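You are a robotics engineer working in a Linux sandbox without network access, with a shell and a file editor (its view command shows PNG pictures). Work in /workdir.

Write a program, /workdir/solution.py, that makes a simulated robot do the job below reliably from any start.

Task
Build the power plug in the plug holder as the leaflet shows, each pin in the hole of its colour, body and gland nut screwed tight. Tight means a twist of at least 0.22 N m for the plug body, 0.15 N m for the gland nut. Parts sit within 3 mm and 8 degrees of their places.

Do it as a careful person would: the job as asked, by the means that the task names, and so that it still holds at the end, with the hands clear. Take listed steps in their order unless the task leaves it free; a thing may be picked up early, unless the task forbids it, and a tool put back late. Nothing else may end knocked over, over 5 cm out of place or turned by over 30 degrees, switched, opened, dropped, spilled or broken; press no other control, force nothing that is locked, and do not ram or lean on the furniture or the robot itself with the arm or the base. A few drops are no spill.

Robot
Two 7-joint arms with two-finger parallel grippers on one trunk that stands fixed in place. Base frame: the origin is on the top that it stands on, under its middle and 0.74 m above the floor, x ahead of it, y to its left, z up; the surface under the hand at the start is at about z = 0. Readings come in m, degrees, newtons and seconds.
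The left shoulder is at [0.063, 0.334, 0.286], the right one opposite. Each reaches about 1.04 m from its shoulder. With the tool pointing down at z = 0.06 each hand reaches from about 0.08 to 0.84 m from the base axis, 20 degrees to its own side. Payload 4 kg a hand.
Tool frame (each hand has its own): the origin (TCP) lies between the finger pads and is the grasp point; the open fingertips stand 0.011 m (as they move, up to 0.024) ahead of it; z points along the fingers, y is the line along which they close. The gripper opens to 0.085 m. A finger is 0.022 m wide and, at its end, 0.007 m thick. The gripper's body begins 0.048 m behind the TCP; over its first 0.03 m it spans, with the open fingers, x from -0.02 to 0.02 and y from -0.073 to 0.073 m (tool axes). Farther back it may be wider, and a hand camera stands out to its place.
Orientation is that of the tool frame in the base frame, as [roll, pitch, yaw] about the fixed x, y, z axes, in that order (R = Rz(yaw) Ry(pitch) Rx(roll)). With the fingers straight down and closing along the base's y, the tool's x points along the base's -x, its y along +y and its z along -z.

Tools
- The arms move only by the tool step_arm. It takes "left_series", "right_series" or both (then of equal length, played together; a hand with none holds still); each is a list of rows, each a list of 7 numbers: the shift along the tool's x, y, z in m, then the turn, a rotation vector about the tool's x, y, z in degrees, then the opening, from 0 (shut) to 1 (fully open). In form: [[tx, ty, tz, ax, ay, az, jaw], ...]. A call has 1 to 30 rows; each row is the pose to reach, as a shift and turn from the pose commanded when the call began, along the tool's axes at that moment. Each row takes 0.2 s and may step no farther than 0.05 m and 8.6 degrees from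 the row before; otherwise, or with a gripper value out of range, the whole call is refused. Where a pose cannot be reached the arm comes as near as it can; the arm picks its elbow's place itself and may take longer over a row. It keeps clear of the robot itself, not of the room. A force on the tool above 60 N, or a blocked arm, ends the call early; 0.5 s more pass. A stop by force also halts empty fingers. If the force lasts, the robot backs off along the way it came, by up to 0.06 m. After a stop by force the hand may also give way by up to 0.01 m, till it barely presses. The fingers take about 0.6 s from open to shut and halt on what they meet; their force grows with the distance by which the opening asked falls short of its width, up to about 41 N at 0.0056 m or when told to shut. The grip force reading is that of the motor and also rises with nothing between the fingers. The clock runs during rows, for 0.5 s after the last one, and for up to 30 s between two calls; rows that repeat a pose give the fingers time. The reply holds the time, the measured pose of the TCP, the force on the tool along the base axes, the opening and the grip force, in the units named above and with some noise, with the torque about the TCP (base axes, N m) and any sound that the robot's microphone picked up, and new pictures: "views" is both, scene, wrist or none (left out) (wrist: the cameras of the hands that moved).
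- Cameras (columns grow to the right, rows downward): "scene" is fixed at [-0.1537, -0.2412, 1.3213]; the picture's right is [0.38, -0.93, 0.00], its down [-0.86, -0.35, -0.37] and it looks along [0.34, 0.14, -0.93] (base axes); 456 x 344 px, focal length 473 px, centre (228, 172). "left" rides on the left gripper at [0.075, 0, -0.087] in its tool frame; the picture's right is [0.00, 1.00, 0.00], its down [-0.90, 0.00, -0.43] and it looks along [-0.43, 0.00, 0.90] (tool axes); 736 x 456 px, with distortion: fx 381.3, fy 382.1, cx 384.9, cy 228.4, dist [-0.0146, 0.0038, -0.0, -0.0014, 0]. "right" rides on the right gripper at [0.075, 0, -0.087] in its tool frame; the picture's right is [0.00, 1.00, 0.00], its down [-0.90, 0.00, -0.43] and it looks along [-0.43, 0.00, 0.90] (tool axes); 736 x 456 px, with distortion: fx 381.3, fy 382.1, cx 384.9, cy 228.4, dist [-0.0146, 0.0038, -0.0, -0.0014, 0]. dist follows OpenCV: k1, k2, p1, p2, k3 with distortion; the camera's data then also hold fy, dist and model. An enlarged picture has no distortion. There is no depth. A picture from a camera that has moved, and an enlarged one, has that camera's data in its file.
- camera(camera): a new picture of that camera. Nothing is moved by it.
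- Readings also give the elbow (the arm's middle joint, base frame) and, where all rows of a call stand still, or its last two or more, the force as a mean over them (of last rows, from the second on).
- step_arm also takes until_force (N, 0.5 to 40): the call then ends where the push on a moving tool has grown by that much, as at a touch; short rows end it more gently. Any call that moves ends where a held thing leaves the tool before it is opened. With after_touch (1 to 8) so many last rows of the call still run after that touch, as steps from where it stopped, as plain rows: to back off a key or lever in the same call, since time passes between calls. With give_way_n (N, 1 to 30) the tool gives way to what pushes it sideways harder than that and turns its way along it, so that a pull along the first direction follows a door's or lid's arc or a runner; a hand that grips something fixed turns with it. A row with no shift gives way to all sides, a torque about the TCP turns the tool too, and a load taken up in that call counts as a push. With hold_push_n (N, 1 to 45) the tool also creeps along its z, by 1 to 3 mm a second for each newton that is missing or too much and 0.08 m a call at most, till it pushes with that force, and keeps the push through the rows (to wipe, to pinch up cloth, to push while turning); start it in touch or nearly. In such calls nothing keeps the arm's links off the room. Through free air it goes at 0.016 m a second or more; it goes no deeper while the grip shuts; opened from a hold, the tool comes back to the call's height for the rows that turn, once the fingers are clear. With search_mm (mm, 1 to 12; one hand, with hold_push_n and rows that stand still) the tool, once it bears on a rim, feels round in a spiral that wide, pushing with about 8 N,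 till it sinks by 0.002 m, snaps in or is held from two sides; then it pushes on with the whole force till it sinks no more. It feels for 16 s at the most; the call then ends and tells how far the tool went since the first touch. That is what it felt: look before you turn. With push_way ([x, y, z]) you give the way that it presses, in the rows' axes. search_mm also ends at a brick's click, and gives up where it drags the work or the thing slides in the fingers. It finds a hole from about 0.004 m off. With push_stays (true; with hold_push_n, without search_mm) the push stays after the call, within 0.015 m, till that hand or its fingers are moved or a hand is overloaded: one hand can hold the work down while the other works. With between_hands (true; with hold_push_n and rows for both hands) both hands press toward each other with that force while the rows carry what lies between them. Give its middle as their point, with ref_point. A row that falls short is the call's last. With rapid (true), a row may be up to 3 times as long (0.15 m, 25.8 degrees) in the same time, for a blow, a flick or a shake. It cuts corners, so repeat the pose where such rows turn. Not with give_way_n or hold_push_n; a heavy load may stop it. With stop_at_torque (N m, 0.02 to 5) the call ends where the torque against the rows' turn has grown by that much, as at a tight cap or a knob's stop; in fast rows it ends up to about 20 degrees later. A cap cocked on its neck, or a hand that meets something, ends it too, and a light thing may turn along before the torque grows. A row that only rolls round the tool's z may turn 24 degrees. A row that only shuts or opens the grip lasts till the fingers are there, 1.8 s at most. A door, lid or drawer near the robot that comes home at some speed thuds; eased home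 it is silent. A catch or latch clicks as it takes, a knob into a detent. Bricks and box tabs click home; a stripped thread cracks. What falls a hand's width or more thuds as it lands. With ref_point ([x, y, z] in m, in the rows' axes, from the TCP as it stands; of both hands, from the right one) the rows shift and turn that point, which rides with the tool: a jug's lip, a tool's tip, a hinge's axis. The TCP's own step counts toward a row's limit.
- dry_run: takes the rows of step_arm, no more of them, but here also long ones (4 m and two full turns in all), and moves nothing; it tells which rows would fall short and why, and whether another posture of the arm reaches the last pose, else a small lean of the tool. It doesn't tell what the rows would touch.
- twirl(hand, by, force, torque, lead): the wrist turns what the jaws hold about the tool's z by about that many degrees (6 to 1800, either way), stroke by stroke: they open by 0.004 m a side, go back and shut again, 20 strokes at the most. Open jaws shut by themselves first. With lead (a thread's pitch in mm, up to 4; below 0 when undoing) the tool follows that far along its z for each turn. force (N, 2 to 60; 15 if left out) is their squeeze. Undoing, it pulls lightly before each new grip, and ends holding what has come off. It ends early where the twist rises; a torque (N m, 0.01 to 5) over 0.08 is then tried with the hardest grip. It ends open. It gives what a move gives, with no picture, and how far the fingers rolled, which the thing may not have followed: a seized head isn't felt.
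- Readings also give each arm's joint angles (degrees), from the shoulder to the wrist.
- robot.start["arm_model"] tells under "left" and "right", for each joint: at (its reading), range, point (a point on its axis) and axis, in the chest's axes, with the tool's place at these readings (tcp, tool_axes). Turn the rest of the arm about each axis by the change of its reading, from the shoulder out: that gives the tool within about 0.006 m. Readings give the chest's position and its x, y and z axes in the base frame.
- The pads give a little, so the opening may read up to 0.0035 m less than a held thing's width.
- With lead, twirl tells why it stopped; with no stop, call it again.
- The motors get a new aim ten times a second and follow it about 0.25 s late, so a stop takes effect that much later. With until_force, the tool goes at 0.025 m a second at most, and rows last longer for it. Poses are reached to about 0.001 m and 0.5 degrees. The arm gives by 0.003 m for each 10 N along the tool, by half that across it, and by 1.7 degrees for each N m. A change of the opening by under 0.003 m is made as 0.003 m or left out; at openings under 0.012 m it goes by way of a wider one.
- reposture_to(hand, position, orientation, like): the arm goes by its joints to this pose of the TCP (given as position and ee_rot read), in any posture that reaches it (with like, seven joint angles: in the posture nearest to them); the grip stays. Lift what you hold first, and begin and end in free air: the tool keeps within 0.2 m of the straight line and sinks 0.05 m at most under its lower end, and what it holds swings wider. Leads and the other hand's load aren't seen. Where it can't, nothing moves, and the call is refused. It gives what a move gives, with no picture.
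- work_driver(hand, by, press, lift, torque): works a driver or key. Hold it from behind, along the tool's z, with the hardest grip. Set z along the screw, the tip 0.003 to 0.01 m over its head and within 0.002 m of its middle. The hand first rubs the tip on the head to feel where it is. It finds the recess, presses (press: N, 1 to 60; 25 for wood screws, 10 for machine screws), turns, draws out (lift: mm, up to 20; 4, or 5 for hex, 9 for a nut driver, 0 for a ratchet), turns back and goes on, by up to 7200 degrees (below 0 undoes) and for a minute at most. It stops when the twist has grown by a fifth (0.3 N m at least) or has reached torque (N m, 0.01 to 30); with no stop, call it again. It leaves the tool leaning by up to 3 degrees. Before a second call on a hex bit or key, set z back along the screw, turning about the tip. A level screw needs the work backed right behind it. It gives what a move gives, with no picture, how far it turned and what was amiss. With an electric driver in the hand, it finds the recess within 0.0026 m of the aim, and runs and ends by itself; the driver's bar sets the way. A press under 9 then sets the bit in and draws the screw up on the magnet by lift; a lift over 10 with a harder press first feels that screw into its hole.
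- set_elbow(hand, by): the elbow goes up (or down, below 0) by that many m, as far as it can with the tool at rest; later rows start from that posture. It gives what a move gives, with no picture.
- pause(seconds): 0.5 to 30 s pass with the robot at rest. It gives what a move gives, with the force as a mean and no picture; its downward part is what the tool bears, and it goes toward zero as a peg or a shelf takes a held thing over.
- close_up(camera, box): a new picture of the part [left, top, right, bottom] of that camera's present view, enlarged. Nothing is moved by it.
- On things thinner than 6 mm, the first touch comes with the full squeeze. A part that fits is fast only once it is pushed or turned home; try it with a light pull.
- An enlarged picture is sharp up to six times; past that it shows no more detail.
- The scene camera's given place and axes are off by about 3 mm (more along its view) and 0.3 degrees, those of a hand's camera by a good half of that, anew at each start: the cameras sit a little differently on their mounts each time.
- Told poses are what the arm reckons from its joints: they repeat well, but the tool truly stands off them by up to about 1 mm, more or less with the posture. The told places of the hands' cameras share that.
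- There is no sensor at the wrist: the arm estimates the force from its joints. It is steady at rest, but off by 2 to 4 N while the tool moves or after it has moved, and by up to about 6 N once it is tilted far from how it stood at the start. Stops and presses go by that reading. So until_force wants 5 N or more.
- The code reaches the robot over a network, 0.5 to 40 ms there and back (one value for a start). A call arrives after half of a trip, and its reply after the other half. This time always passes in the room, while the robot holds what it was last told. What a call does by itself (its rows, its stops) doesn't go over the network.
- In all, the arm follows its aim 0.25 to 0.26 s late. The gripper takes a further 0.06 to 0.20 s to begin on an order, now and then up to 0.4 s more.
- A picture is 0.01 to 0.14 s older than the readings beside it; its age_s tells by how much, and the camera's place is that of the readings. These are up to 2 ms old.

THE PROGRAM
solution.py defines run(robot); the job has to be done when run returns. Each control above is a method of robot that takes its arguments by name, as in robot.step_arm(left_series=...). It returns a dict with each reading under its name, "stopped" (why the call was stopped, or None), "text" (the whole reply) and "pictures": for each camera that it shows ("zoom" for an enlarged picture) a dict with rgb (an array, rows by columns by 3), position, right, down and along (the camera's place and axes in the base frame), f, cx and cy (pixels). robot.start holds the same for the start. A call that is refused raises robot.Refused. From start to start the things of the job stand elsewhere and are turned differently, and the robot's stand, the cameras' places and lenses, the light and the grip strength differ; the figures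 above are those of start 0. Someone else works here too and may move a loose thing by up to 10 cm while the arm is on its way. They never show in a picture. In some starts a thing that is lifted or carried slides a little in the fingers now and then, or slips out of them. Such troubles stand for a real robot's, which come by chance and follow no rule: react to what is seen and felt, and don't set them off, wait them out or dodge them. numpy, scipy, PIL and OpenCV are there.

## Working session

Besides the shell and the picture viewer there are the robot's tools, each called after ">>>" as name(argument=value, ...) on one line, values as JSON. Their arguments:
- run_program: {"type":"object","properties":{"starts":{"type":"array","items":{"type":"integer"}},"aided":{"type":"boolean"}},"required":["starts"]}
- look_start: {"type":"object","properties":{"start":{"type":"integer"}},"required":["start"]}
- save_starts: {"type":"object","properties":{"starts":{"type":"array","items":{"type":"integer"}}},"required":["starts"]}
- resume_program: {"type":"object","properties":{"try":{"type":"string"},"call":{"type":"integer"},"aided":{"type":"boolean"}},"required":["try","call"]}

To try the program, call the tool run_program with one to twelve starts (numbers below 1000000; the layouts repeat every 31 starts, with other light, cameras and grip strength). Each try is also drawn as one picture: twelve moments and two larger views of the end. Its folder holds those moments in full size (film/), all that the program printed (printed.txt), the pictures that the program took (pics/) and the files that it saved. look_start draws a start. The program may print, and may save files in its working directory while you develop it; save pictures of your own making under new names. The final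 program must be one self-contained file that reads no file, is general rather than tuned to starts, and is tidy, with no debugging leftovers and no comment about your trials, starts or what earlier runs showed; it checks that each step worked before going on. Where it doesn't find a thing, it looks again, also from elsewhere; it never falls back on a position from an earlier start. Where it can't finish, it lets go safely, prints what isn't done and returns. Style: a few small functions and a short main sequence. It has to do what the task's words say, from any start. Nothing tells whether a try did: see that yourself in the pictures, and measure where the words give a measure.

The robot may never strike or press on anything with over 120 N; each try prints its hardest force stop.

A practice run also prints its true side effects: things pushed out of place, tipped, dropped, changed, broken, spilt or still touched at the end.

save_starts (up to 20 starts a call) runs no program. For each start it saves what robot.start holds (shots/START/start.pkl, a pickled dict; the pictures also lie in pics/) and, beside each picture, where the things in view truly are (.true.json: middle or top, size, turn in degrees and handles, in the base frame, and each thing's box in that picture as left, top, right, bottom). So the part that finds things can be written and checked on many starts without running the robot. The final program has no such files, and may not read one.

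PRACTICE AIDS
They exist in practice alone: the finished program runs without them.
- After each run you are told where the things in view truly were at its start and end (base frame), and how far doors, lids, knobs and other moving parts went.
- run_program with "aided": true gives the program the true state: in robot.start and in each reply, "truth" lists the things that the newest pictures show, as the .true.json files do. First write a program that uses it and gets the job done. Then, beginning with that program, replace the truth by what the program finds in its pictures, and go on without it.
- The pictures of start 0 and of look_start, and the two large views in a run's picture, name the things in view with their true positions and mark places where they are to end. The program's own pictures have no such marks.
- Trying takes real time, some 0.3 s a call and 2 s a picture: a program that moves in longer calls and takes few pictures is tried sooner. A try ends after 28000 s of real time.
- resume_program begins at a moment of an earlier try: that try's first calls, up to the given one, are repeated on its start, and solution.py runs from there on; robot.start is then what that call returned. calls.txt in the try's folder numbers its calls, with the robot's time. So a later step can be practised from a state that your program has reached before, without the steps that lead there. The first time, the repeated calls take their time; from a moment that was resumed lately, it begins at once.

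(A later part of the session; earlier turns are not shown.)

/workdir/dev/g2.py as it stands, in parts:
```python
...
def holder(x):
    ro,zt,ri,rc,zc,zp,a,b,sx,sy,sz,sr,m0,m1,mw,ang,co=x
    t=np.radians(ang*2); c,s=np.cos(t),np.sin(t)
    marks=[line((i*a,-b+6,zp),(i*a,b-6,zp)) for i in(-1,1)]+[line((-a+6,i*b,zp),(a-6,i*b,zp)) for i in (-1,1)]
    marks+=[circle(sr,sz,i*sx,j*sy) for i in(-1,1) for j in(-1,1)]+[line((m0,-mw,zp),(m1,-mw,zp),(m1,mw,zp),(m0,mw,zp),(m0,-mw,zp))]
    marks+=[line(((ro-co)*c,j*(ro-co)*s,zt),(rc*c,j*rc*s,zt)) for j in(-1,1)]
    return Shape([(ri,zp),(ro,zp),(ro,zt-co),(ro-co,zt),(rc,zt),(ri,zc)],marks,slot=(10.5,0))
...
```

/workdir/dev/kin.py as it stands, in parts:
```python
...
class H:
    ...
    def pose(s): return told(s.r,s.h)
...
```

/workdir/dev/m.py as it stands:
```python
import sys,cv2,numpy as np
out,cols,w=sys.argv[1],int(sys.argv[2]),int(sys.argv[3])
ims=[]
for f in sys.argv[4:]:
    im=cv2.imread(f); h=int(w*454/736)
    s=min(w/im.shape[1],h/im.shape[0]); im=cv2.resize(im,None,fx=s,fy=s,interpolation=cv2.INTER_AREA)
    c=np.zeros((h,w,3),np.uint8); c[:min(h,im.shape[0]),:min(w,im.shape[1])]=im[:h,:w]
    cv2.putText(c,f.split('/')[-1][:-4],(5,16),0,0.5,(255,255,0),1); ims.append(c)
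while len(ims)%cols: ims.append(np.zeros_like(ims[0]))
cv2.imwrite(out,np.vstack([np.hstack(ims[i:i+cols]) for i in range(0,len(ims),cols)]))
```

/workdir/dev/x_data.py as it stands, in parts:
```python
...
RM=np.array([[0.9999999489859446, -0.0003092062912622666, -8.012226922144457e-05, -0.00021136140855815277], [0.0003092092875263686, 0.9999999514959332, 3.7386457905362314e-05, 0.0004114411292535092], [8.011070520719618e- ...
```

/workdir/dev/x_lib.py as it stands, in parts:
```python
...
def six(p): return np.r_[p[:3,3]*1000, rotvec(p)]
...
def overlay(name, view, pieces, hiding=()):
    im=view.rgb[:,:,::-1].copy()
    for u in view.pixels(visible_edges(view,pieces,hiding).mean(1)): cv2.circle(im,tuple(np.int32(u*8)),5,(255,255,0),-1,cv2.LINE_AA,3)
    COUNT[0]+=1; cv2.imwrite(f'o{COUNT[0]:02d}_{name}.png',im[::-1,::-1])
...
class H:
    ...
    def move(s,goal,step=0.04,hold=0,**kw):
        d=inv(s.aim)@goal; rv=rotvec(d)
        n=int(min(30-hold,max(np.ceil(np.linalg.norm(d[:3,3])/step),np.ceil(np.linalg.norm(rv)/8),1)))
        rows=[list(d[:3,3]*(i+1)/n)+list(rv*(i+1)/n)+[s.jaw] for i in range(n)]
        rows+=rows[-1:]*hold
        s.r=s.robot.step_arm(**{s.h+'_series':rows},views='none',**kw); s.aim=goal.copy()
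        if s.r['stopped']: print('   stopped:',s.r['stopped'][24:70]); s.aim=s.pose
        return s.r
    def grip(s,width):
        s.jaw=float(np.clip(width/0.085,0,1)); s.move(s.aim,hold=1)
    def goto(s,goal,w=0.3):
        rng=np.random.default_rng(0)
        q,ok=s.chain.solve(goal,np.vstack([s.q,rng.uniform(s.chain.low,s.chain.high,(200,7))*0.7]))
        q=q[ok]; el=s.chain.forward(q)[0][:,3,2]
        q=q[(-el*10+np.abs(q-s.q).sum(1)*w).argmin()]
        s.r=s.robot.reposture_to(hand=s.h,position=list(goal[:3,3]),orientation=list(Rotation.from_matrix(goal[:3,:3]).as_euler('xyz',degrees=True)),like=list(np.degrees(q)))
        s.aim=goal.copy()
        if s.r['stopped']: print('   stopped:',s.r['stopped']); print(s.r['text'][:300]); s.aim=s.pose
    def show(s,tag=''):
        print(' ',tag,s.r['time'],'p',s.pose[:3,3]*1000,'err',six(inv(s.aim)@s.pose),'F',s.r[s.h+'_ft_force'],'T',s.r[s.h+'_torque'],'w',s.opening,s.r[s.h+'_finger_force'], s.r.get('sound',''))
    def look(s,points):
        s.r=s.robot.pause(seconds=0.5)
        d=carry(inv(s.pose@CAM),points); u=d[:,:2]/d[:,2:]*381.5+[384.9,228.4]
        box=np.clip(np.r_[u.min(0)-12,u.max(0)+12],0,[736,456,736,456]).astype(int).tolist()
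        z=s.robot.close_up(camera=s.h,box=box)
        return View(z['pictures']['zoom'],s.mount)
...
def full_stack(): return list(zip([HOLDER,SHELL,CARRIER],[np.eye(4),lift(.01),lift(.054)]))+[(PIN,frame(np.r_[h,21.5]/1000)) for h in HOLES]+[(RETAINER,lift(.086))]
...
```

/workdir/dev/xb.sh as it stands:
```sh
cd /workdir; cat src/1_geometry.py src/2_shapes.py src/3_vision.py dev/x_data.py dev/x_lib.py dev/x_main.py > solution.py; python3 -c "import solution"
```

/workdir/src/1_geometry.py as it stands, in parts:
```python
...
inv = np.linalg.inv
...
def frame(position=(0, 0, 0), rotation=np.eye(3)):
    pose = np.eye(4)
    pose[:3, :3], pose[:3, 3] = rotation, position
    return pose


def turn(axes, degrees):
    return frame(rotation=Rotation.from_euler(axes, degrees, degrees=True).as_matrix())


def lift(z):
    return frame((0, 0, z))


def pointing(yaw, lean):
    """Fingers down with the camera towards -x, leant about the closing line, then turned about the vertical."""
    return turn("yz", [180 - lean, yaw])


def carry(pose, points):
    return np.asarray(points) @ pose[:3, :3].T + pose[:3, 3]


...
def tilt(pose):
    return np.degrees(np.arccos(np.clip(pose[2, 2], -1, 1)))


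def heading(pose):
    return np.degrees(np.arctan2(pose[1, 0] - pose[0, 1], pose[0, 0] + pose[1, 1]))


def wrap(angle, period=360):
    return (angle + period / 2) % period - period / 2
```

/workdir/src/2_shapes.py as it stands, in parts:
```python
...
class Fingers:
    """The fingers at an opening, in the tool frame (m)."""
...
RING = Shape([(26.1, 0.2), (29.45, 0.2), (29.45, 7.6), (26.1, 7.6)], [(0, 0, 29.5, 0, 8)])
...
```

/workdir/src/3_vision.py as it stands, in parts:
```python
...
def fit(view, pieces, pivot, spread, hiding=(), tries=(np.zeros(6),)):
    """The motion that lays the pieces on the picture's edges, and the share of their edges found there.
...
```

```bash
cd /workdir && for n in 014 015 016 017 018 021 022 023 024; do echo "=== $n"; sed -n '/^def run/,$p' runs/${n}_start0/solution.py | cut -c1-260 | head -24; tail -14 runs/${n}_start0/printed.txt | cut -c1-220; done
```

```text
=== 014
def run(robot):
    L=H(robot,'left'); R=H(robot,'right'); L.mount=LM; R.mount=RM
    holder=HOLD; stack=list(zip([HOLDER,SHELL,CARRIER],[np.eye(4),lift(.01),lift(.054)]))+[(PIN,frame(np.r_[h,21.5]/1000)) for h in HOLES]+[(RETAINER,lift(.086))]
    p=frame([0.1061,0.0292,0]); seat=lift(0.057)
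    R.grip(0.0573); R.show('grip'); g=inv(p)@R.pose
    R.move(lift(0.13)@R.aim); R.show('up')
    held=R.pose@inv(g); v=R.look(carry(held,RING.hull*1.2)); overlay('ring_up',v,[(RING,held)],R.fingers)
    g=turn('z',180)@g
    R.goto(lift(0.07)@holder@seat@g); R.show('carried')
    g,holder=line_up(R,'ring',RING,g,stack,holder,seat,0.055)
    for z in (0.02,0.012,0.002):
        R.move(lift(z)@holder@seat@g,until_force=8); R.show(f'in {z}')
        held=R.pose@inv(g); v=R.look(carry(held,RING.hull*1.2)); overlay(f'ring_{z}',v,[(RING,held)],R.fingers+[(s,holder@p) for s,p in stack])
    R.grip(0.075); R.move(lift(0.06)@R.aim)
    stack.append((RING,check(R,'ring',RING,stack,holder,seat)))
    R.move(lift(0.08)@R.aim); R.goto(frame([0.33,-0.5,0.35])@pointing(0,0))
    # body: turn it on the mat
    p=frame([0.317,0.335,0.0294])@turn('z',155)@turn('y',90)@lift(-0.0395)
    c=carry(p,[0,0,0.028]); L.jaw=1
    L.goto(frame(c+[0,0,0.12])@pointing(155,0)); L.move(frame(c+[0,0,0.07])@pointing(155,0))
    v=L.look(carry(p,BODY.hull)); m,sc=fit(v,[(BODY,p)],frame(c),[4,4,.5,.1,.1,4],L.fingers); p=m@p; print('body',six(inv(frame(c))@m@frame(c)),sc); overlay('body',v,[(BODY,p)],L.fingers)
    c=carry(p,[0,0,0.028]); L.move(frame(c+[0,0,0.005])@pointing(155,0),step=0.02); L.grip(0); L.show('body'); L.move(lift(0.02)@L.aim)
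    L.move(frame([0.37,0.33,c[2]+0.025])@pointing(90,0)); L.move(lift(-0.02)@L.aim); L.grip(0.085); L.move(lift(0.1)@L.aim)
    print(robot.camera(camera='left')['truth'])
  File "<frozen runpy>", line 88, in _run_code
  File "solution.py", line 469, in run
    held=R.pose@inv(g); v=R.look(carry(held,RING.hull*1.2)); overlay('ring_up',v,[(RING,held)],R.fingers)
                          ~~~~~~^^^^^^^^^^^^^^^^^^^^^^^^^^^
  File "solution.py", line 403, in look
    z=s.robot.close_up(camera=s.h,box=box)
           ~~~~~~~~~~~~^^
Refused: the box must be [left, top, right, bottom]
=== 015
def run(robot):
    L=H(robot,'left'); R=H(robot,'right'); L.mount=LM; R.mount=RM
    holder=HOLD; stack=list(zip([HOLDER,SHELL,CARRIER],[np.eye(4),lift(.01),lift(.054)]))+[(PIN,frame(np.r_[h,21.5]/1000)) for h in HOLES]+[(RETAINER,lift(.086))]
    p=frame([0.1061,0.0292,0]); seat=lift(0.057)
    R.grip(0.0573); R.show('grip'); g=inv(p)@R.pose
    R.move(lift(0.13)@R.aim); R.show('up')
    held=R.pose@inv(g); v=R.look(carry(held,RING.hull*1.2)); overlay('ring_up',v,[(RING,held)],R.fingers)
    g=turn('z',180)@g
    R.goto(lift(0.07)@holder@seat@g); R.show('carried')
    g,holder=line_up(R,'ring',RING,g,stack,holder,seat,0.055)
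    for z in (0.02,0.012,0.002):
        R.move(lift(z)@holder@seat@g,until_force=8); R.show(f'in {z}')
        held=R.pose@inv(g); v=R.look(carry(held,RING.hull*1.2)); overlay(f'ring_{z}',v,[(RING,held)],R.fingers+[(s,holder@p) for s,p in stack])
    R.grip(0.075); R.move(lift(0.06)@R.aim)
    stack.append((RING,check(R,'ring',RING,stack,holder,seat)))
    R.move(lift(0.08)@R.aim); R.goto(frame([0.33,-0.5,0.35])@pointing(0,0))
    # body: turn it on the mat
    p=frame([0.317,0.335,0.0294])@turn('z',155)@turn('y',90)@lift(-0.0395)
    c=carry(p,[0,0,0.028]); L.jaw=1
    L.goto(frame(c+[0,0,0.12])@pointing(155,0)); L.move(frame(c+[0,0,0.07])@pointing(155,0))
    v=L.look(carry(p,BODY.hull)); m,sc=fit(v,[(BODY,p)],frame(c),[4,4,.5,.1,.1,4],L.fingers); p=m@p; print('body',six(inv(frame(c))@m@frame(c)),sc); overlay('body',v,[(BODY,p)],L.fingers)
    c=carry(p,[0,0,0.028]); L.move(frame(c+[0,0,0.005])@pointing(155,0),step=0.02); L.grip(0); L.show('body'); L.move(lift(0.02)@L.aim)
    L.move(frame([0.37,0.33,c[2]+0.025])@pointing(90,0)); L.move(lift(-0.02)@L.aim); L.grip(0.085); L.move(lift(0.1)@L.aim)
    print(robot.camera(camera='left')['truth'])
  grip 245.5 p [106.6  28.9  20.8] err [ 0. -0.  0. -0.  0.  0.] F [-0.7, -1.4, 0.0] T [0.16, -0.07, 0.02] w 0.0576 0.1 
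  up 246.9 p [105.8  28.5 150.5] err [-0.8  0.4  0.3  0.1  0.   0. ] F [-0.1, -1.0, 0.5] T [0.03, 0.1, -0.09] w 0.0572 0.1 
  carried 249.8 p [241.  125.3 148.2] err [ 0.1  -0.26  0.11 -0.17 -0.06  0.08] F [-0.7, -1.8, 1.4] T [0.2, -0.06, 0.13] w 0.0572 0.0 
held ring [ 0.81 -0.67 -0.86  0.16  1.34 -0.  ] 0.17
stack [ 2.51 -0.18  0.77  0.11  0.31 -0.  ] 0.68
  in 0.02 254.2 p [237.1 124.7  97.6] err [-0.03 -0.01  0.64 -0.2   0.06  0.07] F [0.9, -0.3, 2.2] T [-0.01, -0.15, 0.02] w 0.0572 0.0 
  in 0.012 256.2 p [237.3 124.7  90.1] err [ 0.17 -0.    0.13 -0.2   0.06  0.07] F [1.5, -0.7, 1.3] T [0.02, 0.31, 0.12] w 0.0572 0.1 
  in 0.002 258.2 p [237.2 124.7  79.8] err [ 0.07 -0.    0.43 -0.2   0.06  0.07] F [1.1, 0.5, 0.8] T [-0.09, 0.3, 0.16] w 0.0572 0.1 
check ring [-0.04 -0.21 -7.93 -0.24  0.69 -0.38] 0.58 0.44
body [-0.04  4.57  0.02 -0.   -0.    1.57] 0.06080141625326475
  body 280.7 p [326.9 334.8  34.6] err [-0.48  0.13 -0.18  0.1   0.1   0.1 ] F [1.0, -1.8, 0.3] T [0.22, 0.01, -0.01] w 0.0 32.8 
[{'name': 'plug shell', 'centre': [0.238, 0.125, 0.042], 'size': [0.059, 0.062, 0.064], 'yaw': -90.0, 'tilt': 0, 'foot_top_z': [0.01, 0.074]}, {'name': 'contact carrier', 'centre': [0.239, 0.125, 0.069], 'size': [0.045, 
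=== 016
def run(robot):
    L=H(robot,'left'); R=H(robot,'right'); L.mount=LM; R.mount=RM
    p=frame([0.1061,0.0292,0]); base=R.aim
    for w in (0.0573,0.056,0.0545,0.053,0.050,0.045):
        R.move(lift(-(Fingers(0.059).tip-Fingers(w).tip))@base)
        R.grip(w); R.show('grip'); g=inv(p)@R.pose; low=R.aim
        R.move(lift(0.012)@low,step=0.004)
        held=R.pose@inv(g); v=R.look(carry(held,RING.hull*1.2)); overlay(f'ring_{w}',v,[(RING,held)],R.fingers); R.show('up')
        R.move(low,step=0.004); R.grip(0.066)
  grip 246.3 p [106.6  28.9  20.8] err [ 0.   -0.    0.38 -0.    0.    0.  ] F [-0.2, -1.7, 0.0] T [0.17, -0.01, 0.05] w 0.0576 0.6 
  up 248.4 p [105.8  29.2  33.1] err [-0.8  -0.3   0.08 -0.    0.    0.  ] F [-0.3, -1.5, -0.5] T [0.21, 0.03, 0.03] w 0.0572 0.0 
  grip 252.7 p [106.4  28.8  22.1] err [-0.2   0.1  -0.63 -0.    0.1   0.  ] F [0.6, -1.0, 1.4] T [0.17, 0.3, 0.04] w 0.0568 0.1 
  up 254.9 p [106.2  29.3  33.3] err [-0.4  -0.4   0.17 -0.    0.1   0.  ] F [-0.9, -0.2, 0.7] T [0.06, -0.16, -0.07] w 0.0568 0.7 
  grip 259.3 p [106.5  29.4  21.4] err [-0.1  -0.5   0.38 -0.    0.1   0.  ] F [1.7, 0.2, 1.3] T [-0.08, 0.38, 0.08] w 0.0548 0.4 
  up 261.7 p [105.9  29.4  33.6] err [-0.7  -0.5   0.18 -0.    0.1   0.  ] F [2.8, -1.4, -0.6] T [0.2, 0.6, -0.01] w 0.0548 0.0 
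  grip 268.1 p [106.3  29.3  22. ] err [-0.3  -0.4   0.08  0.4   0.    0.1 ] F [1.5, -0.4, 1.3] T [0.03, 0.24, -0.04] w 0.0539 4.4 
   stopped: stopped in row 1 (right hand): the held thing left the tool; the commanded pose is now the measured one
  up 269.7 p [106.4  29.2  24.2] err [-0.  -0.  -0.1  0.   0.  -0. ] F [1.5, -1.1, 0.7] T [0.07, 0.25, -0.06] w 0.0519 1.8 
  grip 273.6 p [106.4  28.9  22.6] err [-0.2   0.    0.05 -0.1   0.2   0.1 ] F [-0.3, -0.8, 1.6] T [-0.01, 0.06, 0.08] w 0.0504 1.3 
  up 275.8 p [106.3  28.7  34.8] err [-0.3   0.2  -0.15 -0.1   0.2   0.1 ] F [1.3, 0.2, -0.8] T [-0.17, 0.25, -0.14] w 0.0499 0.1 
  grip 281.0 p [106.7  29.   23.4] err [ 0.1  -0.1   0.09 -0.1   0.2   0.1 ] F [0.0, -1.4, 3.9] T [0.12, 0.1, 0.09] w 0.0451 1.5 
  up 283.2 p [106.2  29.   35.7] err [-0.4  -0.1  -0.21 -0.1   0.2   0.1 ] F [0.2, -0.5, -0.8] T [0.11, 0.14, -0.02] w 0.0449 0.0 
=== 017
def run(robot):
    L=H(robot,'left'); R=H(robot,'right'); L.mount=LM; R.mount=RM
    p=frame([0.1061,0.0292,0]); base=R.aim
    R.move(lift(0.02)@base); spot=frame([0.07,-0.01,0.02])@base; R.move(spot); tips={}
    for w in (0.085,0.072,0.059,0.045,0.028,0.011):
        R.grip(w); R.move(lift(Fingers(w).tip+0.004-spot[2,3])@spot)
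        R.move(lift(-0.014)@R.aim,until_force=6,step=0.002); tips[w]=R.pose[2,3]; print(w,R.opening,'z',R.pose[2,3]*1000,'model',round(Fingers(R.opening).tip*1000,1),R.r['right_ft_force'])
        R.move(spot)
    R.grip(0.066); R.move(lift(0.02)@base)
    for w in (0.057,0.056,0.0545,0.053,0.050):
        R.move(lift(np.interp(w,[0.045,0.059],[tips[0.045],tips[0.059]])+0.0008-base[2,3])@base)
        R.grip(w); R.show('grip'); g=inv(p)@R.pose; low=R.aim
        R.move(lift(0.012)@low,step=0.004)
        held=R.pose@inv(g); v=R.look(carry(held,RING.hull*1.2)); overlay(f'ring_{w}',v,[(RING,held)],R.fingers); R.show('up')
        R.move(low,step=0.004); R.grip(0.066)
    R.move(lift(0.02)@base); R.grip(0.016); wall=frame([0,0.0278,tips[0.011]+0.0015-base[2,3]])@base
    R.move(lift(0.015)@wall); R.move(wall,step=0.005); R.grip(0); R.show('wall'); g=inv(p)@R.pose
    R.move(lift(0.012)@wall,step=0.004)
    held=R.pose@inv(g); v=R.look(carry(held,RING.hull*1.2)); overlay(f'ring_wall',v,[(RING,held)],R.fingers); R.show('up')
   stopped: hand): the force on the tool changed by as muc
0.011 0.0112 z 25.0 model 24.2 [0.6, -1.8, 1.9]
  grip 275.0 p [106.8  29.2  20.8] err [ 0.2  -0.3   0.07  0.1  -0.    0.1 ] F [0.2, -0.1, 1.7] T [-0.08, 0.13, 0.0] w 0.0572 0.9 
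  up 277.2 p [106.5  29.2  32.5] err [-0.1  -0.3   0.37  0.1  -0.    0.1 ] F [0.1, -2.2, -1.4] T [0.14, 0.14, -0.06] w 0.0568 0.0 
  grip 281.6 p [106.5  29.7  20.8] err [-0.1  -0.8   0.26  0.   -0.    0.1 ] F [-0.6, -0.5, 1.6] T [0.19, -0.01, -0.02] w 0.0563 0.3 
  up 283.8 p [106.4  29.   32.6] err [-0.2  -0.1   0.46  0.   -0.    0.1 ] F [-0.8, -1.6, -1.7] T [0.34, -0.08, -0.08] w 0.0561 0.1 
  grip 289.3 p [106.2  29.1  21.1] err [-0.4  -0.2   0.24  0.1   0.1   0.2 ] F [0.6, -0.7, 0.9] T [0.0, -0.01, -0.13] w 0.0548 0.4 
  up 291.7 p [106.6  28.8  33.3] err [0.   0.1  0.04 0.1  0.1  0.2 ] F [0.5, 0.1, -1.3] T [0.0, -0.01, 0.07] w 0.0543 0.0 
  grip 297.4 p [106.6  29.   21.9] err [-0.   -0.1  -0.29  0.   -0.1   0.3 ] F [2.4, -0.7, 1.4] T [-0.11, 0.29, -0.13] w 0.0508 0.8 
  up 299.6 p [106.7  29.3  33.7] err [ 0.1  -0.4  -0.09  0.   -0.1   0.3 ] F [-0.7, -1.5, -1.0] T [0.17, -0.09, -0.11] w 0.0537 0.0 
  grip 305.1 p [106.8  28.9  21.9] err [ 0.2  -0.    0.27  0.2   0.    0.3 ] F [0.2, 0.0, 2.6] T [-0.23, -0.03, 0.03] w 0.0508 0.8 
  up 307.3 p [106.5  29.2  33.9] err [-0.1  -0.3   0.27  0.2   0.    0.3 ] F [0.3, -2.4, -1.3] T [0.15, -0.02, 0.19] w 0.0499 0.1 
  wall 316.0 p [106.7  56.6  26.5] err [0.1 0.1 0.  0.2 0.  0.3] F [1.6, 0.6, 1.4] T [-0.1, 0.06, 0.13] w 0.0048 38.3 
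  up 318.4 p [106.8  57.2  38.1] err [ 0.2 -0.5  0.4  0.2  0.   0.3] F [0.8, -1.3, -3.1] T [0.02, 0.06, 0.12] w 0.0048 37.7 
=== 018
def run(robot):
    L=H(robot,'left'); R=H(robot,'right'); L.mount=LM; R.mount=RM
    holder=frame([-0.0025,0,0.0007])@HOLD; stack=list(zip([HOLDER,SHELL,CARRIER],[np.eye(4),lift(.01),lift(.054)]))+[(PIN,frame(np.r_[h,21.5]/1000)) for h in HOLES]+[(RETAINER,lift(.086))]
    p=frame([0.1061,0.0308,0.0122]); seat=lift(0.057); g=inv(p)@R.pose
    R.move(lift(0.12)@R.aim); R.show('up')
    g=turn('z',180)@g
    R.goto(lift(0.07)@holder@seat@g); R.show('carried')
    g,holder=line_up(R,'ring',RING,g,stack,holder,seat,0.06)
    R.move(lift(0.047)@holder@seat@g,until_force=6); R.show('in')
    held=R.pose@inv(g); v=R.look(carry(held,RING.hull*1.2)); overlay(f'ring_in',v,[(RING,held)],R.fingers+[(s,holder@p) for s,p in stack])
    R.grip(0.016); R.move(lift(0.03)@R.aim); R.grip(0.0535)
    top=lambda z: frame(holder[:3,3])@lift(z+Fingers(0.0535).tip)@pointing(180,0)
    R.move(top(0.125)); check(R,'ring',RING,stack,holder,seat)
    R.move(top(0.08)); R.move(top(0.058),until_force=10); R.show('pushed'); print(R.pose[2,3]-Fingers(R.opening).tip-holder[2,3]); print([k for k in R.r])
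    R.move(top(0.125)); check(R,'ring',RING,stack,holder,seat)
    R.move(lift(0.08)@R.aim); R.goto(frame([0.33,-0.5,0.35])@pointing(0,0))
    L.jaw=1
    c=np.array([0.317,0.335,0.03])
    L.goto(frame(c+[0,0,0.15])@pointing(155,0)); L.move(frame(c+[0,0,0.07])@pointing(155,0))
    print([t for t in robot.camera(camera='left')['truth'] if 'body' in t['name'] or 'ring' in t['name']])
  up 319.6 p [106.4  57.2 158.9] err [-0.4 -0.2 -0.6  0.1  0.   0. ] F [0.5, 0.9, -0.4] T [-0.12, 0.09, -0.17] w 0.0053 38.0 
  carried 321.4 p [238.6 151.4 154. ] err [ 0.04  0.14  0.34 -0.07 -0.06  0.08] F [-0.8, -1.7, 0.7] T [0.07, -0.08, 0.02] w 0.0053 38.2 
held ring [-2.47  0.3  -1.26 -0.1  -0.86  0.  ] 0.79
stack [-0.15 -0.04 -0.19  0.04  0.48  0.23] 0.64
  in 325.0 p [240.4 151.8 129.4] err [-0.02  0.15  0.53  0.07  0.1   0.  ] F [0.3, -0.6, 0.7] T [0.01, -0.04, 0.09] w 0.0048 37.9 
check ring [-0.12 -0.31 -0.24  0.07 -0.57  0.23] 0.55 0.35
   stopped: hand): the force on the tool changed by as muc
  pushed 334.0 p [238.1 125.9  92. ] err [ 0.  0.  0. -0. -0. -0.] F [1.1, -0.6, 0.5] T [0.09, 0.09, -0.04] w 0.0539 0.2 
0.07089028576918831
['stopped', 'text', 'time', 'left_position', 'left_ee_rot', 'left_ft_force', 'left_torque', 'left_opening', 'left_finger_force', 'left_joint angles', 'left_elbow', 'right_position', 'right_ee_rot', 'right_ft_force', 'rig
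check ring [-0.73  0.03  0.11  0.44 -2.45  0.33] 0.57 0.29
[{'name': 'sealing ring', 'centre': [0.24, 0.123, 0.07], 'size': [0.059, 0.059, 0.008], 'yaw': 84.0, 'tilt': 16, 'foot_top_z': [0.057, 0.084]}, {'name': 'plug body', 'centre': [0.338, 0.301, 0.029], 'size': [0.059, 0.059
=== 021
def run(robot):
    import glob
    n=len(glob.glob('/workdir/runs/*'))-BASE
    dy,roll=TRIALS[max(0,n)%len(TRIALS)]; print('trial',n,dy,roll)
    R=H(robot,'right'); R.mount=RM
    goal=frame([0.24056,0.15196+dy/1000,0.1294+abs(roll)*0.0001])@pointing(180,0)
    goal=nudge(np.r_[0,0,0,np.radians(roll),0,0],goal@frame([0,0,0.022]))@goal
    R.move(lift(0.004)@goal); settle(R,goal)
    R.grip(0.014); R.move(lift(0.03)@R.aim); tell(R,'ring')
TRIALS=[(1.0,0),(2.0,0),(0,0),(0,0)]
BASE=18
trial 1 2.0 0
  settle 324.8 p [241.  153.8 129.6] err [ 0.44  0.16 -0.2   0.1  -0.   -0.1 ] F [0.7, -1.8, 1.5] T [0.21, -0.02, -0.03] w 0.0048 38.0 
  settle 325.5 p [240.9 153.8 129.7] err [ 0.34  0.16 -0.3   0.1  -0.   -0.1 ] F [0.7, -1.9, 1.4] T [0.23, -0.03, -0.04] w 0.0048 38.3 
  settle 326.3 p [240.9 153.9 129.7] err [ 0.34  0.06 -0.3   0.1  -0.   -0.1 ] F [0.6, -1.9, 1.5] T [0.21, 0.0, -0.05] w 0.0048 38.3 
  settle 327.0 p [241.  153.8 129.7] err [ 0.44  0.16 -0.3   0.1  -0.   -0.1 ] F [0.7, -1.8, 1.4] T [0.19, 0.01, -0.03] w 0.0048 38.1 
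[('sealing r', [0.24, 0.123, 0.072], 19, 77.0), ('sealing r', [0.24, 0.123, 0.072], 19, 77.0)]
=== 022
def run(robot):
    R=H(robot,'right'); R.mount=RM
    holder=frame([0.2375,0.1252,0.0009])@turn('z',180); stack=full_stack(); below=[(s,holder@p) for s,p in stack]
    W=0.0545; R.grip(W)
    top=lambda y,z: frame([0.2372,0.1252+y/1000,z/1000+0.0008+Fingers(W).tip])@pointing(180,0)
    def snap(n):
        v=R.look(carry(holder@lift(.07),RING.hull*1.3)); overlay(n,v,below[8:],R.fingers); R.show(n); print('tip z',(R.pose[2,3]-Fingers(R.opening).tip)*1000-0.8); tell(R,'ring')
    R.move(top(0,110)); R.move(top(0,88)); R.move(top(-3.4,88),hold=1); snap('side')
    R.move(top(-3.4,78),until_force=5,step=0.002); snap('touch')
    R.move(frame([0,0.002,0])@R.aim,step=0.001,hold_push_n=4); R.aim=R.pose; snap('drag')
    R.move(frame([0,0.002,0])@R.aim,step=0.001,hold_push_n=4); R.aim=R.pose; snap('drag2')
  side 333.4 p [237.  121.9 108.6] err [-0.2  -0.1   0.17  0.1  -0.   -0.1 ] F [-0.8, 0.1, -0.3] T [0.0, -0.17, -0.06] w 0.0539 0.1 
tip z 87.70794430450357
[('sealing r', [0.24, 0.123, 0.071], 17, 78.0), ('sealing r', [0.24, 0.123, 0.071], 17, 78.0)]
   stopped: hand): the force on the tool changed by as muc
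  touch 336.5 p [236.9 122.1 101.8] err [-0.2  0.5 -0.3 -0.   0.1 -0. ] F [1.5, 1.9, 1.7] T [0.14, 0.19, -0.06] w 0.0543 1.7 
tip z 80.98912636936753
[('sealing r', [0.239, 0.123, 0.071], 15, 79.0), ('sealing r', [0.239, 0.123, 0.071], 15, 79.0)]
  drag 338.8 p [237.1 123.8 100.1] err [ 0.  -0.3  0.6  0.  -0.  -0. ] F [1.0, 0.4, 3.6] T [0.18, 0.08, -0.07] w 0.0543 1.3 
tip z 79.28912636936752
[('sealing r', [0.24, 0.124, 0.071], 14, 79.0), ('sealing r', [0.24, 0.124, 0.071], 14, 79.0)]
  drag2 341.2 p [237.5 125.8  99.3] err [ 0.3 -0.2 -0.3  0.   0.  -0. ] F [0.1, -2.0, 2.0] T [0.34, -0.03, -0.09] w 0.0539 0.0 
tip z 78.40794430450357
[('sealing r', [0.24, 0.124, 0.071], 14, 79.0), ('sealing r', [0.24, 0.124, 0.071], 14, 79.0)]
=== 023
def run(robot):
    R=H(robot,'right'); R.mount=RM
    holder=frame([0.2375,0.1252,0.0009])@turn('z',180); stack=full_stack(); below=[(s,holder@p) for s,p in stack]
    W=0.0495; R.grip(0.056)
    top=lambda y,z: frame([0.2372,0.1246+y/1000,z/1000+0.0008+Fingers(W).tip])@pointing(180,0)
    def snap(n):
        R.show(n); print('tip z',(R.pose[2,3]-Fingers(R.opening).tip)*1000-0.8); print([(t['centre'],t['tilt']) for t in robot.camera(camera='right')['truth'] if 'ring' in t['name']])
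    R.move(top(0,110)); R.move(top(0,88)); R.grip(W); snap('side')
    for f in (8,16,28):
        R.move(top(0,68),until_force=f,step=0.002); snap(f)
    v=R.look(carry(holder@lift(.07),RING.hull*1.3)); overlay('n',v,below[8:],R.fingers)
  side 332.6 p [237.1 124.5 109.8] err [-0.1   0.1  -0.07 -0.2  -0.1  -0.1 ] F [0.3, -1.0, 0.4] T [0.12, -0.04, 0.0] w 0.0495 0.2 
tip z 88.07268088659734
[([0.24, 0.123, 0.071], 17)]
   stopped: hand): the force on the tool changed by as muc
  8 334.6 p [237.2 125.9 102.1] err [-0.  0.  0. -0. -0. -0.] F [1.6, -1.1, 2.6] T [0.32, 0.29, -0.01] w 0.0495 0.8 
tip z 80.37268088659735
[([0.24, 0.123, 0.075], 6)]
  16 336.6 p [237.5 127.1  95.5] err [ 0.3  -2.5  -5.77  0.3   0.2   0.4 ] F [-0.4, 3.9, 11.3] T [0.17, 0.04, -0.11] w 0.0508 4.1 
tip z 74.00858560106175
[([0.24, 0.123, 0.071], 14)]
  28 337.4 p [237.4 127.1  95.4] err [ 0.2  -2.5  -5.67  0.3   0.2   0.4 ] F [-0.5, 4.0, 11.5] T [0.13, 0.03, -0.09] w 0.0508 4.0 
tip z 73.90858560106176
[([0.24, 0.123, 0.071], 14)]
=== 024
def run(robot): ring_trial(robot,0.003,0,0.085)
  wall 249.7 p [106.   55.6  29.6] err [-0.6 -0.2  0.4 -0.   0.   0. ] F [-0.3, -1.1, 1.4] T [0.07, -0.06, 0.2] w 0.0053 38.0 
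ring [ -3.07  26.6   27.25   0.15 179.01  -0.31] 0.606237940594566
  at 255.7 p [240.8 151.5 130. ] err [ 0.43  0.3   0.   -0.1  -0.    0.1 ] F [-0.6, -1.2, 1.8] T [0.03, -0.25, 0.01] w 0.0053 38.4 
[([0.24, 0.126, 0.069], 11)]
```

```bash
cd /workdir && cat >> dev/x_lib.py <<'EOF'
def say(robot,cam,name):
    print('   truth',[(t['centre'],t['tilt'],t['foot_top_z']) for t in robot.camera(camera=cam)['truth'] if name in t['name']])
def trim(A,goal,tol=0.0002):
    """correct the landing error in x,y by offsetting the aim"""
    for k in range(5):
        e=(goal-A.pose)[:3,3]*[1,1,0]
        if np.linalg.norm(e)<tol: break
        A.move(frame(e)@A.aim,hold=1); print('   trim',(goal-A.pose)[:3,3]*1000)
def inner_trial(robot,depth=0.004,wide=0.038,off=(0,0)):
    R=H(robot,'right'); R.mount=RM
    base=R.aim; holder=frame([0.2382,0.1252,0.0009])@turn('z',180); stack=full_stack(); below=[(s,holder@p) for s,p in stack]
    R.move(lift(0.02)@base); R.grip(0.026); low=lift(Fingers(0.033).tip+0.0008+0.008-depth-base[2,3])@base
    R.move(lift(0.015)@low); R.move(low,step=0.005); R.grip(wide); R.show('inside'); g=turn('z',180)@inv(frame(list(R.pose[:2,3])+[0.0008]))@R.pose
    R.move(lift(0.12)@R.aim); R.show('up'); say(robot,'right','ring'); R.goto(lift(0.056)@holder@lift(0.057)@g); held=R.pose@inv(g)
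    v=R.look(np.vstack([carry(held,RING.hull),carry(holder@lift(.035),RING.hull*1.3)]))
    m,sc=fit(v,[(RING,held)],R.pose,[1.5,1.5,1.5,1,1,.01],R.fingers+below); held=m@held; print('ring',six(inv(R.pose)@held),sc)
    m2,sc=fit(v,below,holder,[2,2,0.7,0.2,0.2,1],R.fingers+[(RING,held)]); print('stack',six(inv(holder)@m2@holder),round(sc,2)); holder=m2@holder; below=[(s,holder@p) for s,p in stack]
    m3,sc=fit(v,below[1:2],holder,[1,1,0.1,0.1,0.1,1],R.fingers+[(RING,held)]+below[2:]); print('shell',six(inv(holder)@m3@holder),round(sc,2))
    overlay('r',v,below+[(RING,held)],R.fingers)
    axis=carry(m3@holder,[0,0,0.074]); d=axis-held[:3,3]
    goal=frame([d[0]+off[0],d[1]+off[1],0.1045+0.0009+0.001+Fingers(0.033).tip-R.pose[2,3]])@R.pose
    R.move(goal,hold=1); trim(R,goal); R.show('at')
    R.grip(0.02); R.move(lift(0.03)@R.aim); say(robot,'right','ring')
    v=R.look(carry(holder@lift(.06),RING.hull*1.3)); overlay('after',v,below[8:],R.fingers)
EOF
echo "def run(robot): inner_trial(robot)" > dev/x_main.py; sh dev/xb.sh
```

```text
(no output)
```

>>> resume_program(try="013_start0", call=190, aided=true)

```text
start 0: the program ran to its end; ended at 263 s after 21 calls; force stops 0; side effects: none; picture: runs/025_start0/film.png
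truly, at the start (base frame, m): plug shell middle [0.262, 0.005, 0.032], turned 169.0 degrees; contact carrier middle [0.109, 0.142, 0.015], turned 171.0 degrees; green contact pin middle [0.23, -0.248, 0.049], turned -90.0 degrees; brown contact pin middle [0.23, -0.134, 0.048], turned -90.0 degrees; black contact pin middle [0.23, -0.286, 0.048], turned -90.0 degrees; grey contact pin middle [0.23, -0.172, 0.048], turned -90.0 degrees; blue contact pin middle [0.23, -0.21, 0.048], turned -90.0 degrees; pin retainer middle [0.408, 0.107, 0.006], turned -23.0 degrees; sealing ring middle [0.109, 0.029, 0.004], turned 86.0 degrees; clamping cage middle [0.447, -0.342, 0.012], turned -158.0 degrees; cable grommet middle [0.403, -0.171, 0.013], turned -177.0 degrees; plug body middle [0.317, 0.335, 0.03], turned 155.0 degrees; gland nut middle [0.103, -0.141, 0.017], turned -160.0 degrees; leaflet middle [0.594, 0.055, 0.133], turned -94.0 degrees; parts carton middle [0.605, -0.34, 0.075], turned -92.0 degrees
truly, at the end (base frame, m): plug shell middle [0.238, 0.125, 0.042], turned -90.0 degrees; contact carrier middle [0.239, 0.125, 0.069], turned -91.0 degrees; green contact pin middle [0.225, 0.125, 0.062], turned -73.0 degrees; brown contact pin middle [0.235, 0.11, 0.063], turned -92.0 degrees; black contact pin middle [0.252, 0.116, 0.063], turned -90.0 degrees; grey contact pin middle [0.252, 0.134, 0.063], turned -92.0 degrees; blue contact pin middle [0.235, 0.139, 0.063], turned -90.0 degrees; pin retainer middle [0.239, 0.125, 0.092], turned -18.0 degrees; sealing ring middle [0.239, 0.125, 0.07], turned 83.0 degrees; clamping cage middle [0.447, -0.342, 0.012], turned -158.0 degrees; cable grommet middle [0.403, -0.171, 0.013], turned -177.0 degrees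; plug body middle [0.317, 0.335, 0.03], turned 155.0 degrees; gland nut middle [0.103, -0.141, 0.017], turned -160.0 degrees; leaflet middle [0.594, 0.055, 0.133], turned -94.0 degrees; parts carton middle [0.605, 0.46, 0.075], turned -87.0 degrees
  inside 249.5 p [106.2  29.4  28.2] err [-0.4  -0.5  -0.22 -0.    0.1   0.  ] F [-0.2, -1.2, 1.5] T [0.06, -0.07, 0.24] w 0.0385 0.1 
  up 250.6 p [105.9  28.2 148.5] err [-0.7   0.7  -0.52  0.2   0.    0.  ] F [0.2, -0.9, -0.5] T [0.11, 0.01, 0.02] w 0.0385 0.1 
   truth [([0.108, 0.028, 0.125], 1, [0.12, 0.13])]
ring [ -0.43  -0.37  27.18   0.16 178.36   0.21] 0.7343451552979366
stack [ 0.24 -0.54  0.1   0.04  0.36  0.11] 0.65
shell [ 1.72 -0.29  0.02  0.03  0.   -0.01] 0.45
   trim [-0.45 -0.51 -0.22]
   trim [-0.05 -0.21 -0.22]
   trim [-0.05 -0.21  0.08]
   trim [-0.05 -0.21 -0.02]
   trim [-0.55  0.69  0.08]
  at 259.9 p [236.7 125.1 129.5] err [ 0.78  0.12  0.08 -0.   -0.1  -0.  ] F [2.0, 0.7, 0.5] T [-0.27, 0.25, 0.07] w 0.0385 0.1 
   truth [([0.239, 0.125, 0.07], 15, [0.057, 0.084])]
```

```bash
cd /workdir && python3 dev/m.py dev/a.png 2 740 runs/025_start0/o0*.png
```

```text
(no output)
```

View /workdir/dev/a.png

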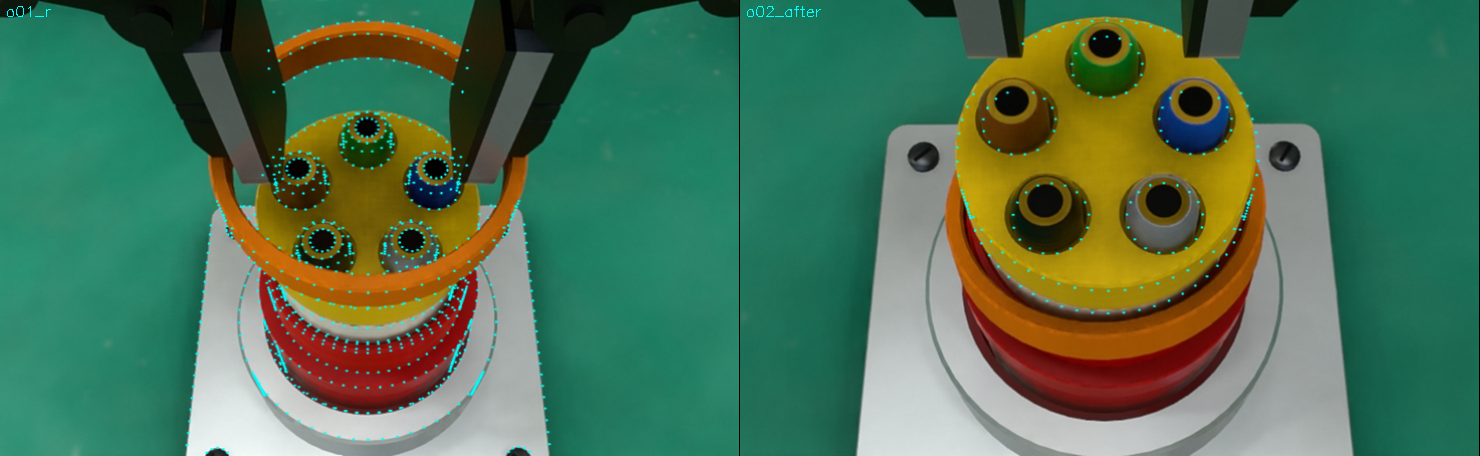

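```bash
cd /workdir && cat >> dev/x_lib.py <<'EOF'
def hooked(high,angle=16):
    return turn('z',high)@frame([-0.0015*angle/16,0,0.061+0.029*np.sin(np.radians(angle))*1.12])@turn('y',-angle)@lift(-0.004)@turn('z',-high)
def ring_state(R,holder,stack):
    below=[(s,holder@p) for s,p in stack]
    v=R.look(np.vstack([carry(holder@lift(.05),RING.hull*1.3),carry(holder@lift(.1),RING.hull)]))
    m2,sc=fit(v,below,holder,[2,2,0.7,0.2,0.2,1],R.fingers+[(RING,holder@lift(.057))]); holder=m2@holder; below=[(s,holder@p) for s,p in stack]; print('stack',six(holder),round(sc,2))
    res=[]
    for p in [lift(.057)]+[hooked(a,14) for a in range(0,360,45)]:
        m,sc=fit(v,[(RING,holder@p)],holder@p@lift(.004),[.7,.7,2,4,4,.01],R.fingers+below); res.append((sc,m@holder@p))
    print([round(s,2) for s,_ in res])
    sc,p=max(res,key=lambda r:r[0]); high=np.degrees(np.arctan2(-p[1,2],-p[0,2]))
    print('ring',six(inv(holder)@p@lift(.004))[:3],'tilt',tilt(p),'high',high,round(sc,2)); overlay('state',v,[(RING,p)],R.fingers+below)
    return p,high,holder
def stroke(R,holder,high,r=0.0283,z0=0.057,z1=0.070):
    W=0.075; R.grip(W); yaw=heading(R.pose)+180; yaw=np.degrees(np.arctan2(R.pose[1,1],R.pose[0,1]))-90; yaw+=wrap(high-90-yaw,180)
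    u=np.array([np.cos(np.radians(high)),np.sin(np.radians(high)),0])
    at=lambda r,z: frame(holder[:3,3]+u*(W/2-r))@lift(z+Fingers(W).tip)@pointing(yaw,0)
    R.move(at(W/2,0.125)); R.move(at(0.034,z0),step=0.02); R.move(at(r,z0),step=0.003); R.show('in'); say(R.robot,R.h,'ring')
    R.move(at(r,(z0+z1)/2),step=0.002); R.show('half'); say(R.robot,R.h,'ring')
    R.move(at(r,z1),step=0.002); R.show('up'); say(R.robot,R.h,'ring')
    R.move(at(W/2,z1),step=0.004); say(R.robot,R.h,'ring'); R.move(at(W/2,0.125))
EOF
cat > dev/x_main.py <<'EOF'
def run(robot):
    R=H(robot,'right'); R.mount=RM; R.grip(0.075)
    holder=frame([0.2378,0.1252,0.0009])@turn('z',180); stack=full_stack()
    for k in range(2):
        p,high,holder=ring_state(R,holder,stack)
        if tilt(p)<4: break
        stroke(R,holder,high)
EOF
sh dev/xb.sh; tail -3 runs/025_start0/calls.txt
```

```text
209 262.0 s camera
210 263.1 s pause
211 263.1 s close_up
```

>>> resume_program(try="025_start0", call=210, aided=true)

```text
start 0: the program ran to its end; ended at 279 s after 17 calls; force stops 0; side effects: none; picture: runs/026_start0/film.png
truly, at the start (base frame, m): plug shell middle [0.262, 0.005, 0.032], turned 169.0 degrees; contact carrier middle [0.109, 0.142, 0.015], turned 171.0 degrees; green contact pin middle [0.23, -0.248, 0.049], turned -90.0 degrees; brown contact pin middle [0.23, -0.134, 0.048], turned -90.0 degrees; black contact pin middle [0.23, -0.286, 0.048], turned -90.0 degrees; grey contact pin middle [0.23, -0.172, 0.048], turned -90.0 degrees; blue contact pin middle [0.23, -0.21, 0.048], turned -90.0 degrees; pin retainer middle [0.408, 0.107, 0.006], turned -23.0 degrees; sealing ring middle [0.109, 0.029, 0.004], turned 86.0 degrees; clamping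 cage middle [0.447, -0.342, 0.012], turned -158.0 degrees; cable grommet middle [0.403, -0.171, 0.013], turned -177.0 degrees; plug body middle [0.317, 0.335, 0.03], turned 155.0 degrees; gland nut middle [0.103, -0.141, 0.017], turned -160.0 degrees; leaflet middle [0.594, 0.055, 0.133], turned -94.0 degrees; parts carton middle [0.605, -0.34, 0.075], turned -92.0 degrees
truly, at the end (base frame, m): plug shell middle [0.238, 0.125, 0.042], turned -90.0 degrees; contact carrier middle [0.239, 0.125, 0.069], turned -91.0 degrees; green contact pin middle [0.225, 0.125, 0.062], turned -73.0 degrees; brown contact pin middle [0.235, 0.11, 0.063], turned -92.0 degrees; black contact pin middle [0.252, 0.116, 0.063], turned -90.0 degrees; grey contact pin middle [0.252, 0.134, 0.063], turned -92.0 degrees; blue contact pin middle [0.235, 0.139, 0.063], turned -90.0 degrees; pin retainer middle [0.239, 0.125, 0.092], turned -18.0 degrees; sealing ring middle [0.241, 0.125, 0.061], turned 82.0 degrees; clamping cage middle [0.447, -0.342, 0.012], turned -158.0 degrees; cable grommet middle [0.403, -0.171, 0.013], turned -177.0 degrees; plug body middle [0.317, 0.335, 0.03], turned 155.0 degrees; gland nut middle [0.103, -0.141, 0.017], turned -160.0 degrees; leaflet middle [0.594, 0.055, 0.133], turned -94.0 degrees; parts carton middle [0.605, 0.46, 0.075], turned -87.0 degrees
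stack [ 237.92  125.4     1.21    0.53   -0.05 -179.88] 0.61
[np.float64(0.44), np.float64(0.25), np.float64(0.35), np.float64(0.42), np.float64(0.37), np.float64(0.66), np.float64(0.65), np.float64(0.6), np.float64(0.43)]
ring [ 0.97 -0.16 68.03] tilt 17.993332171215094 high 9.518182044799737 0.66
  in 273.1 p [247.  126.9  72.5] err [ 0.02  0.    0.18 -0.   -0.1  -0.08] F [-0.2, -0.8, 1.4] T [0.04, -0.01, 0.09] w 0.0748 0.0 
   truth [([0.241, 0.125, 0.061], 0, [0.057, 0.065])]
  half 274.5 p [247.  127.4  78.8] err [-0.47 -0.08  0.38  0.1  -0.1  -0.08] F [0.9, 0.3, -0.5] T [-0.12, 0.21, -0.09] w 0.0748 0.1 
   truth [([0.241, 0.125, 0.061], 0, [0.057, 0.065])]
  up 275.9 p [246.8 127.2  85.4] err [-0.31  0.15  0.28  0.1  -0.2  -0.08] F [0.1, -2.6, -1.0] T [0.19, 0.0, -0.18] w 0.0748 0.1 
   truth [([0.241, 0.125, 0.061], 0, [0.057, 0.065])]
   truth [([0.241, 0.125, 0.061], 0, [0.057, 0.065])]
stack [ 238.78  126.58    0.95    0.31   -0.42 -179.97] 0.58
[np.float64(0.55), np.float64(0.42), np.float64(0.46), np.float64(0.45), np.float64(0.41), np.float64(0.3), np.float64(0.51), np.float64(0.42), np.float64(0.43)]
ring [-0.67 -0.31 60.23] tilt 2.632386159151427 high 97.13419758829409 0.55
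```

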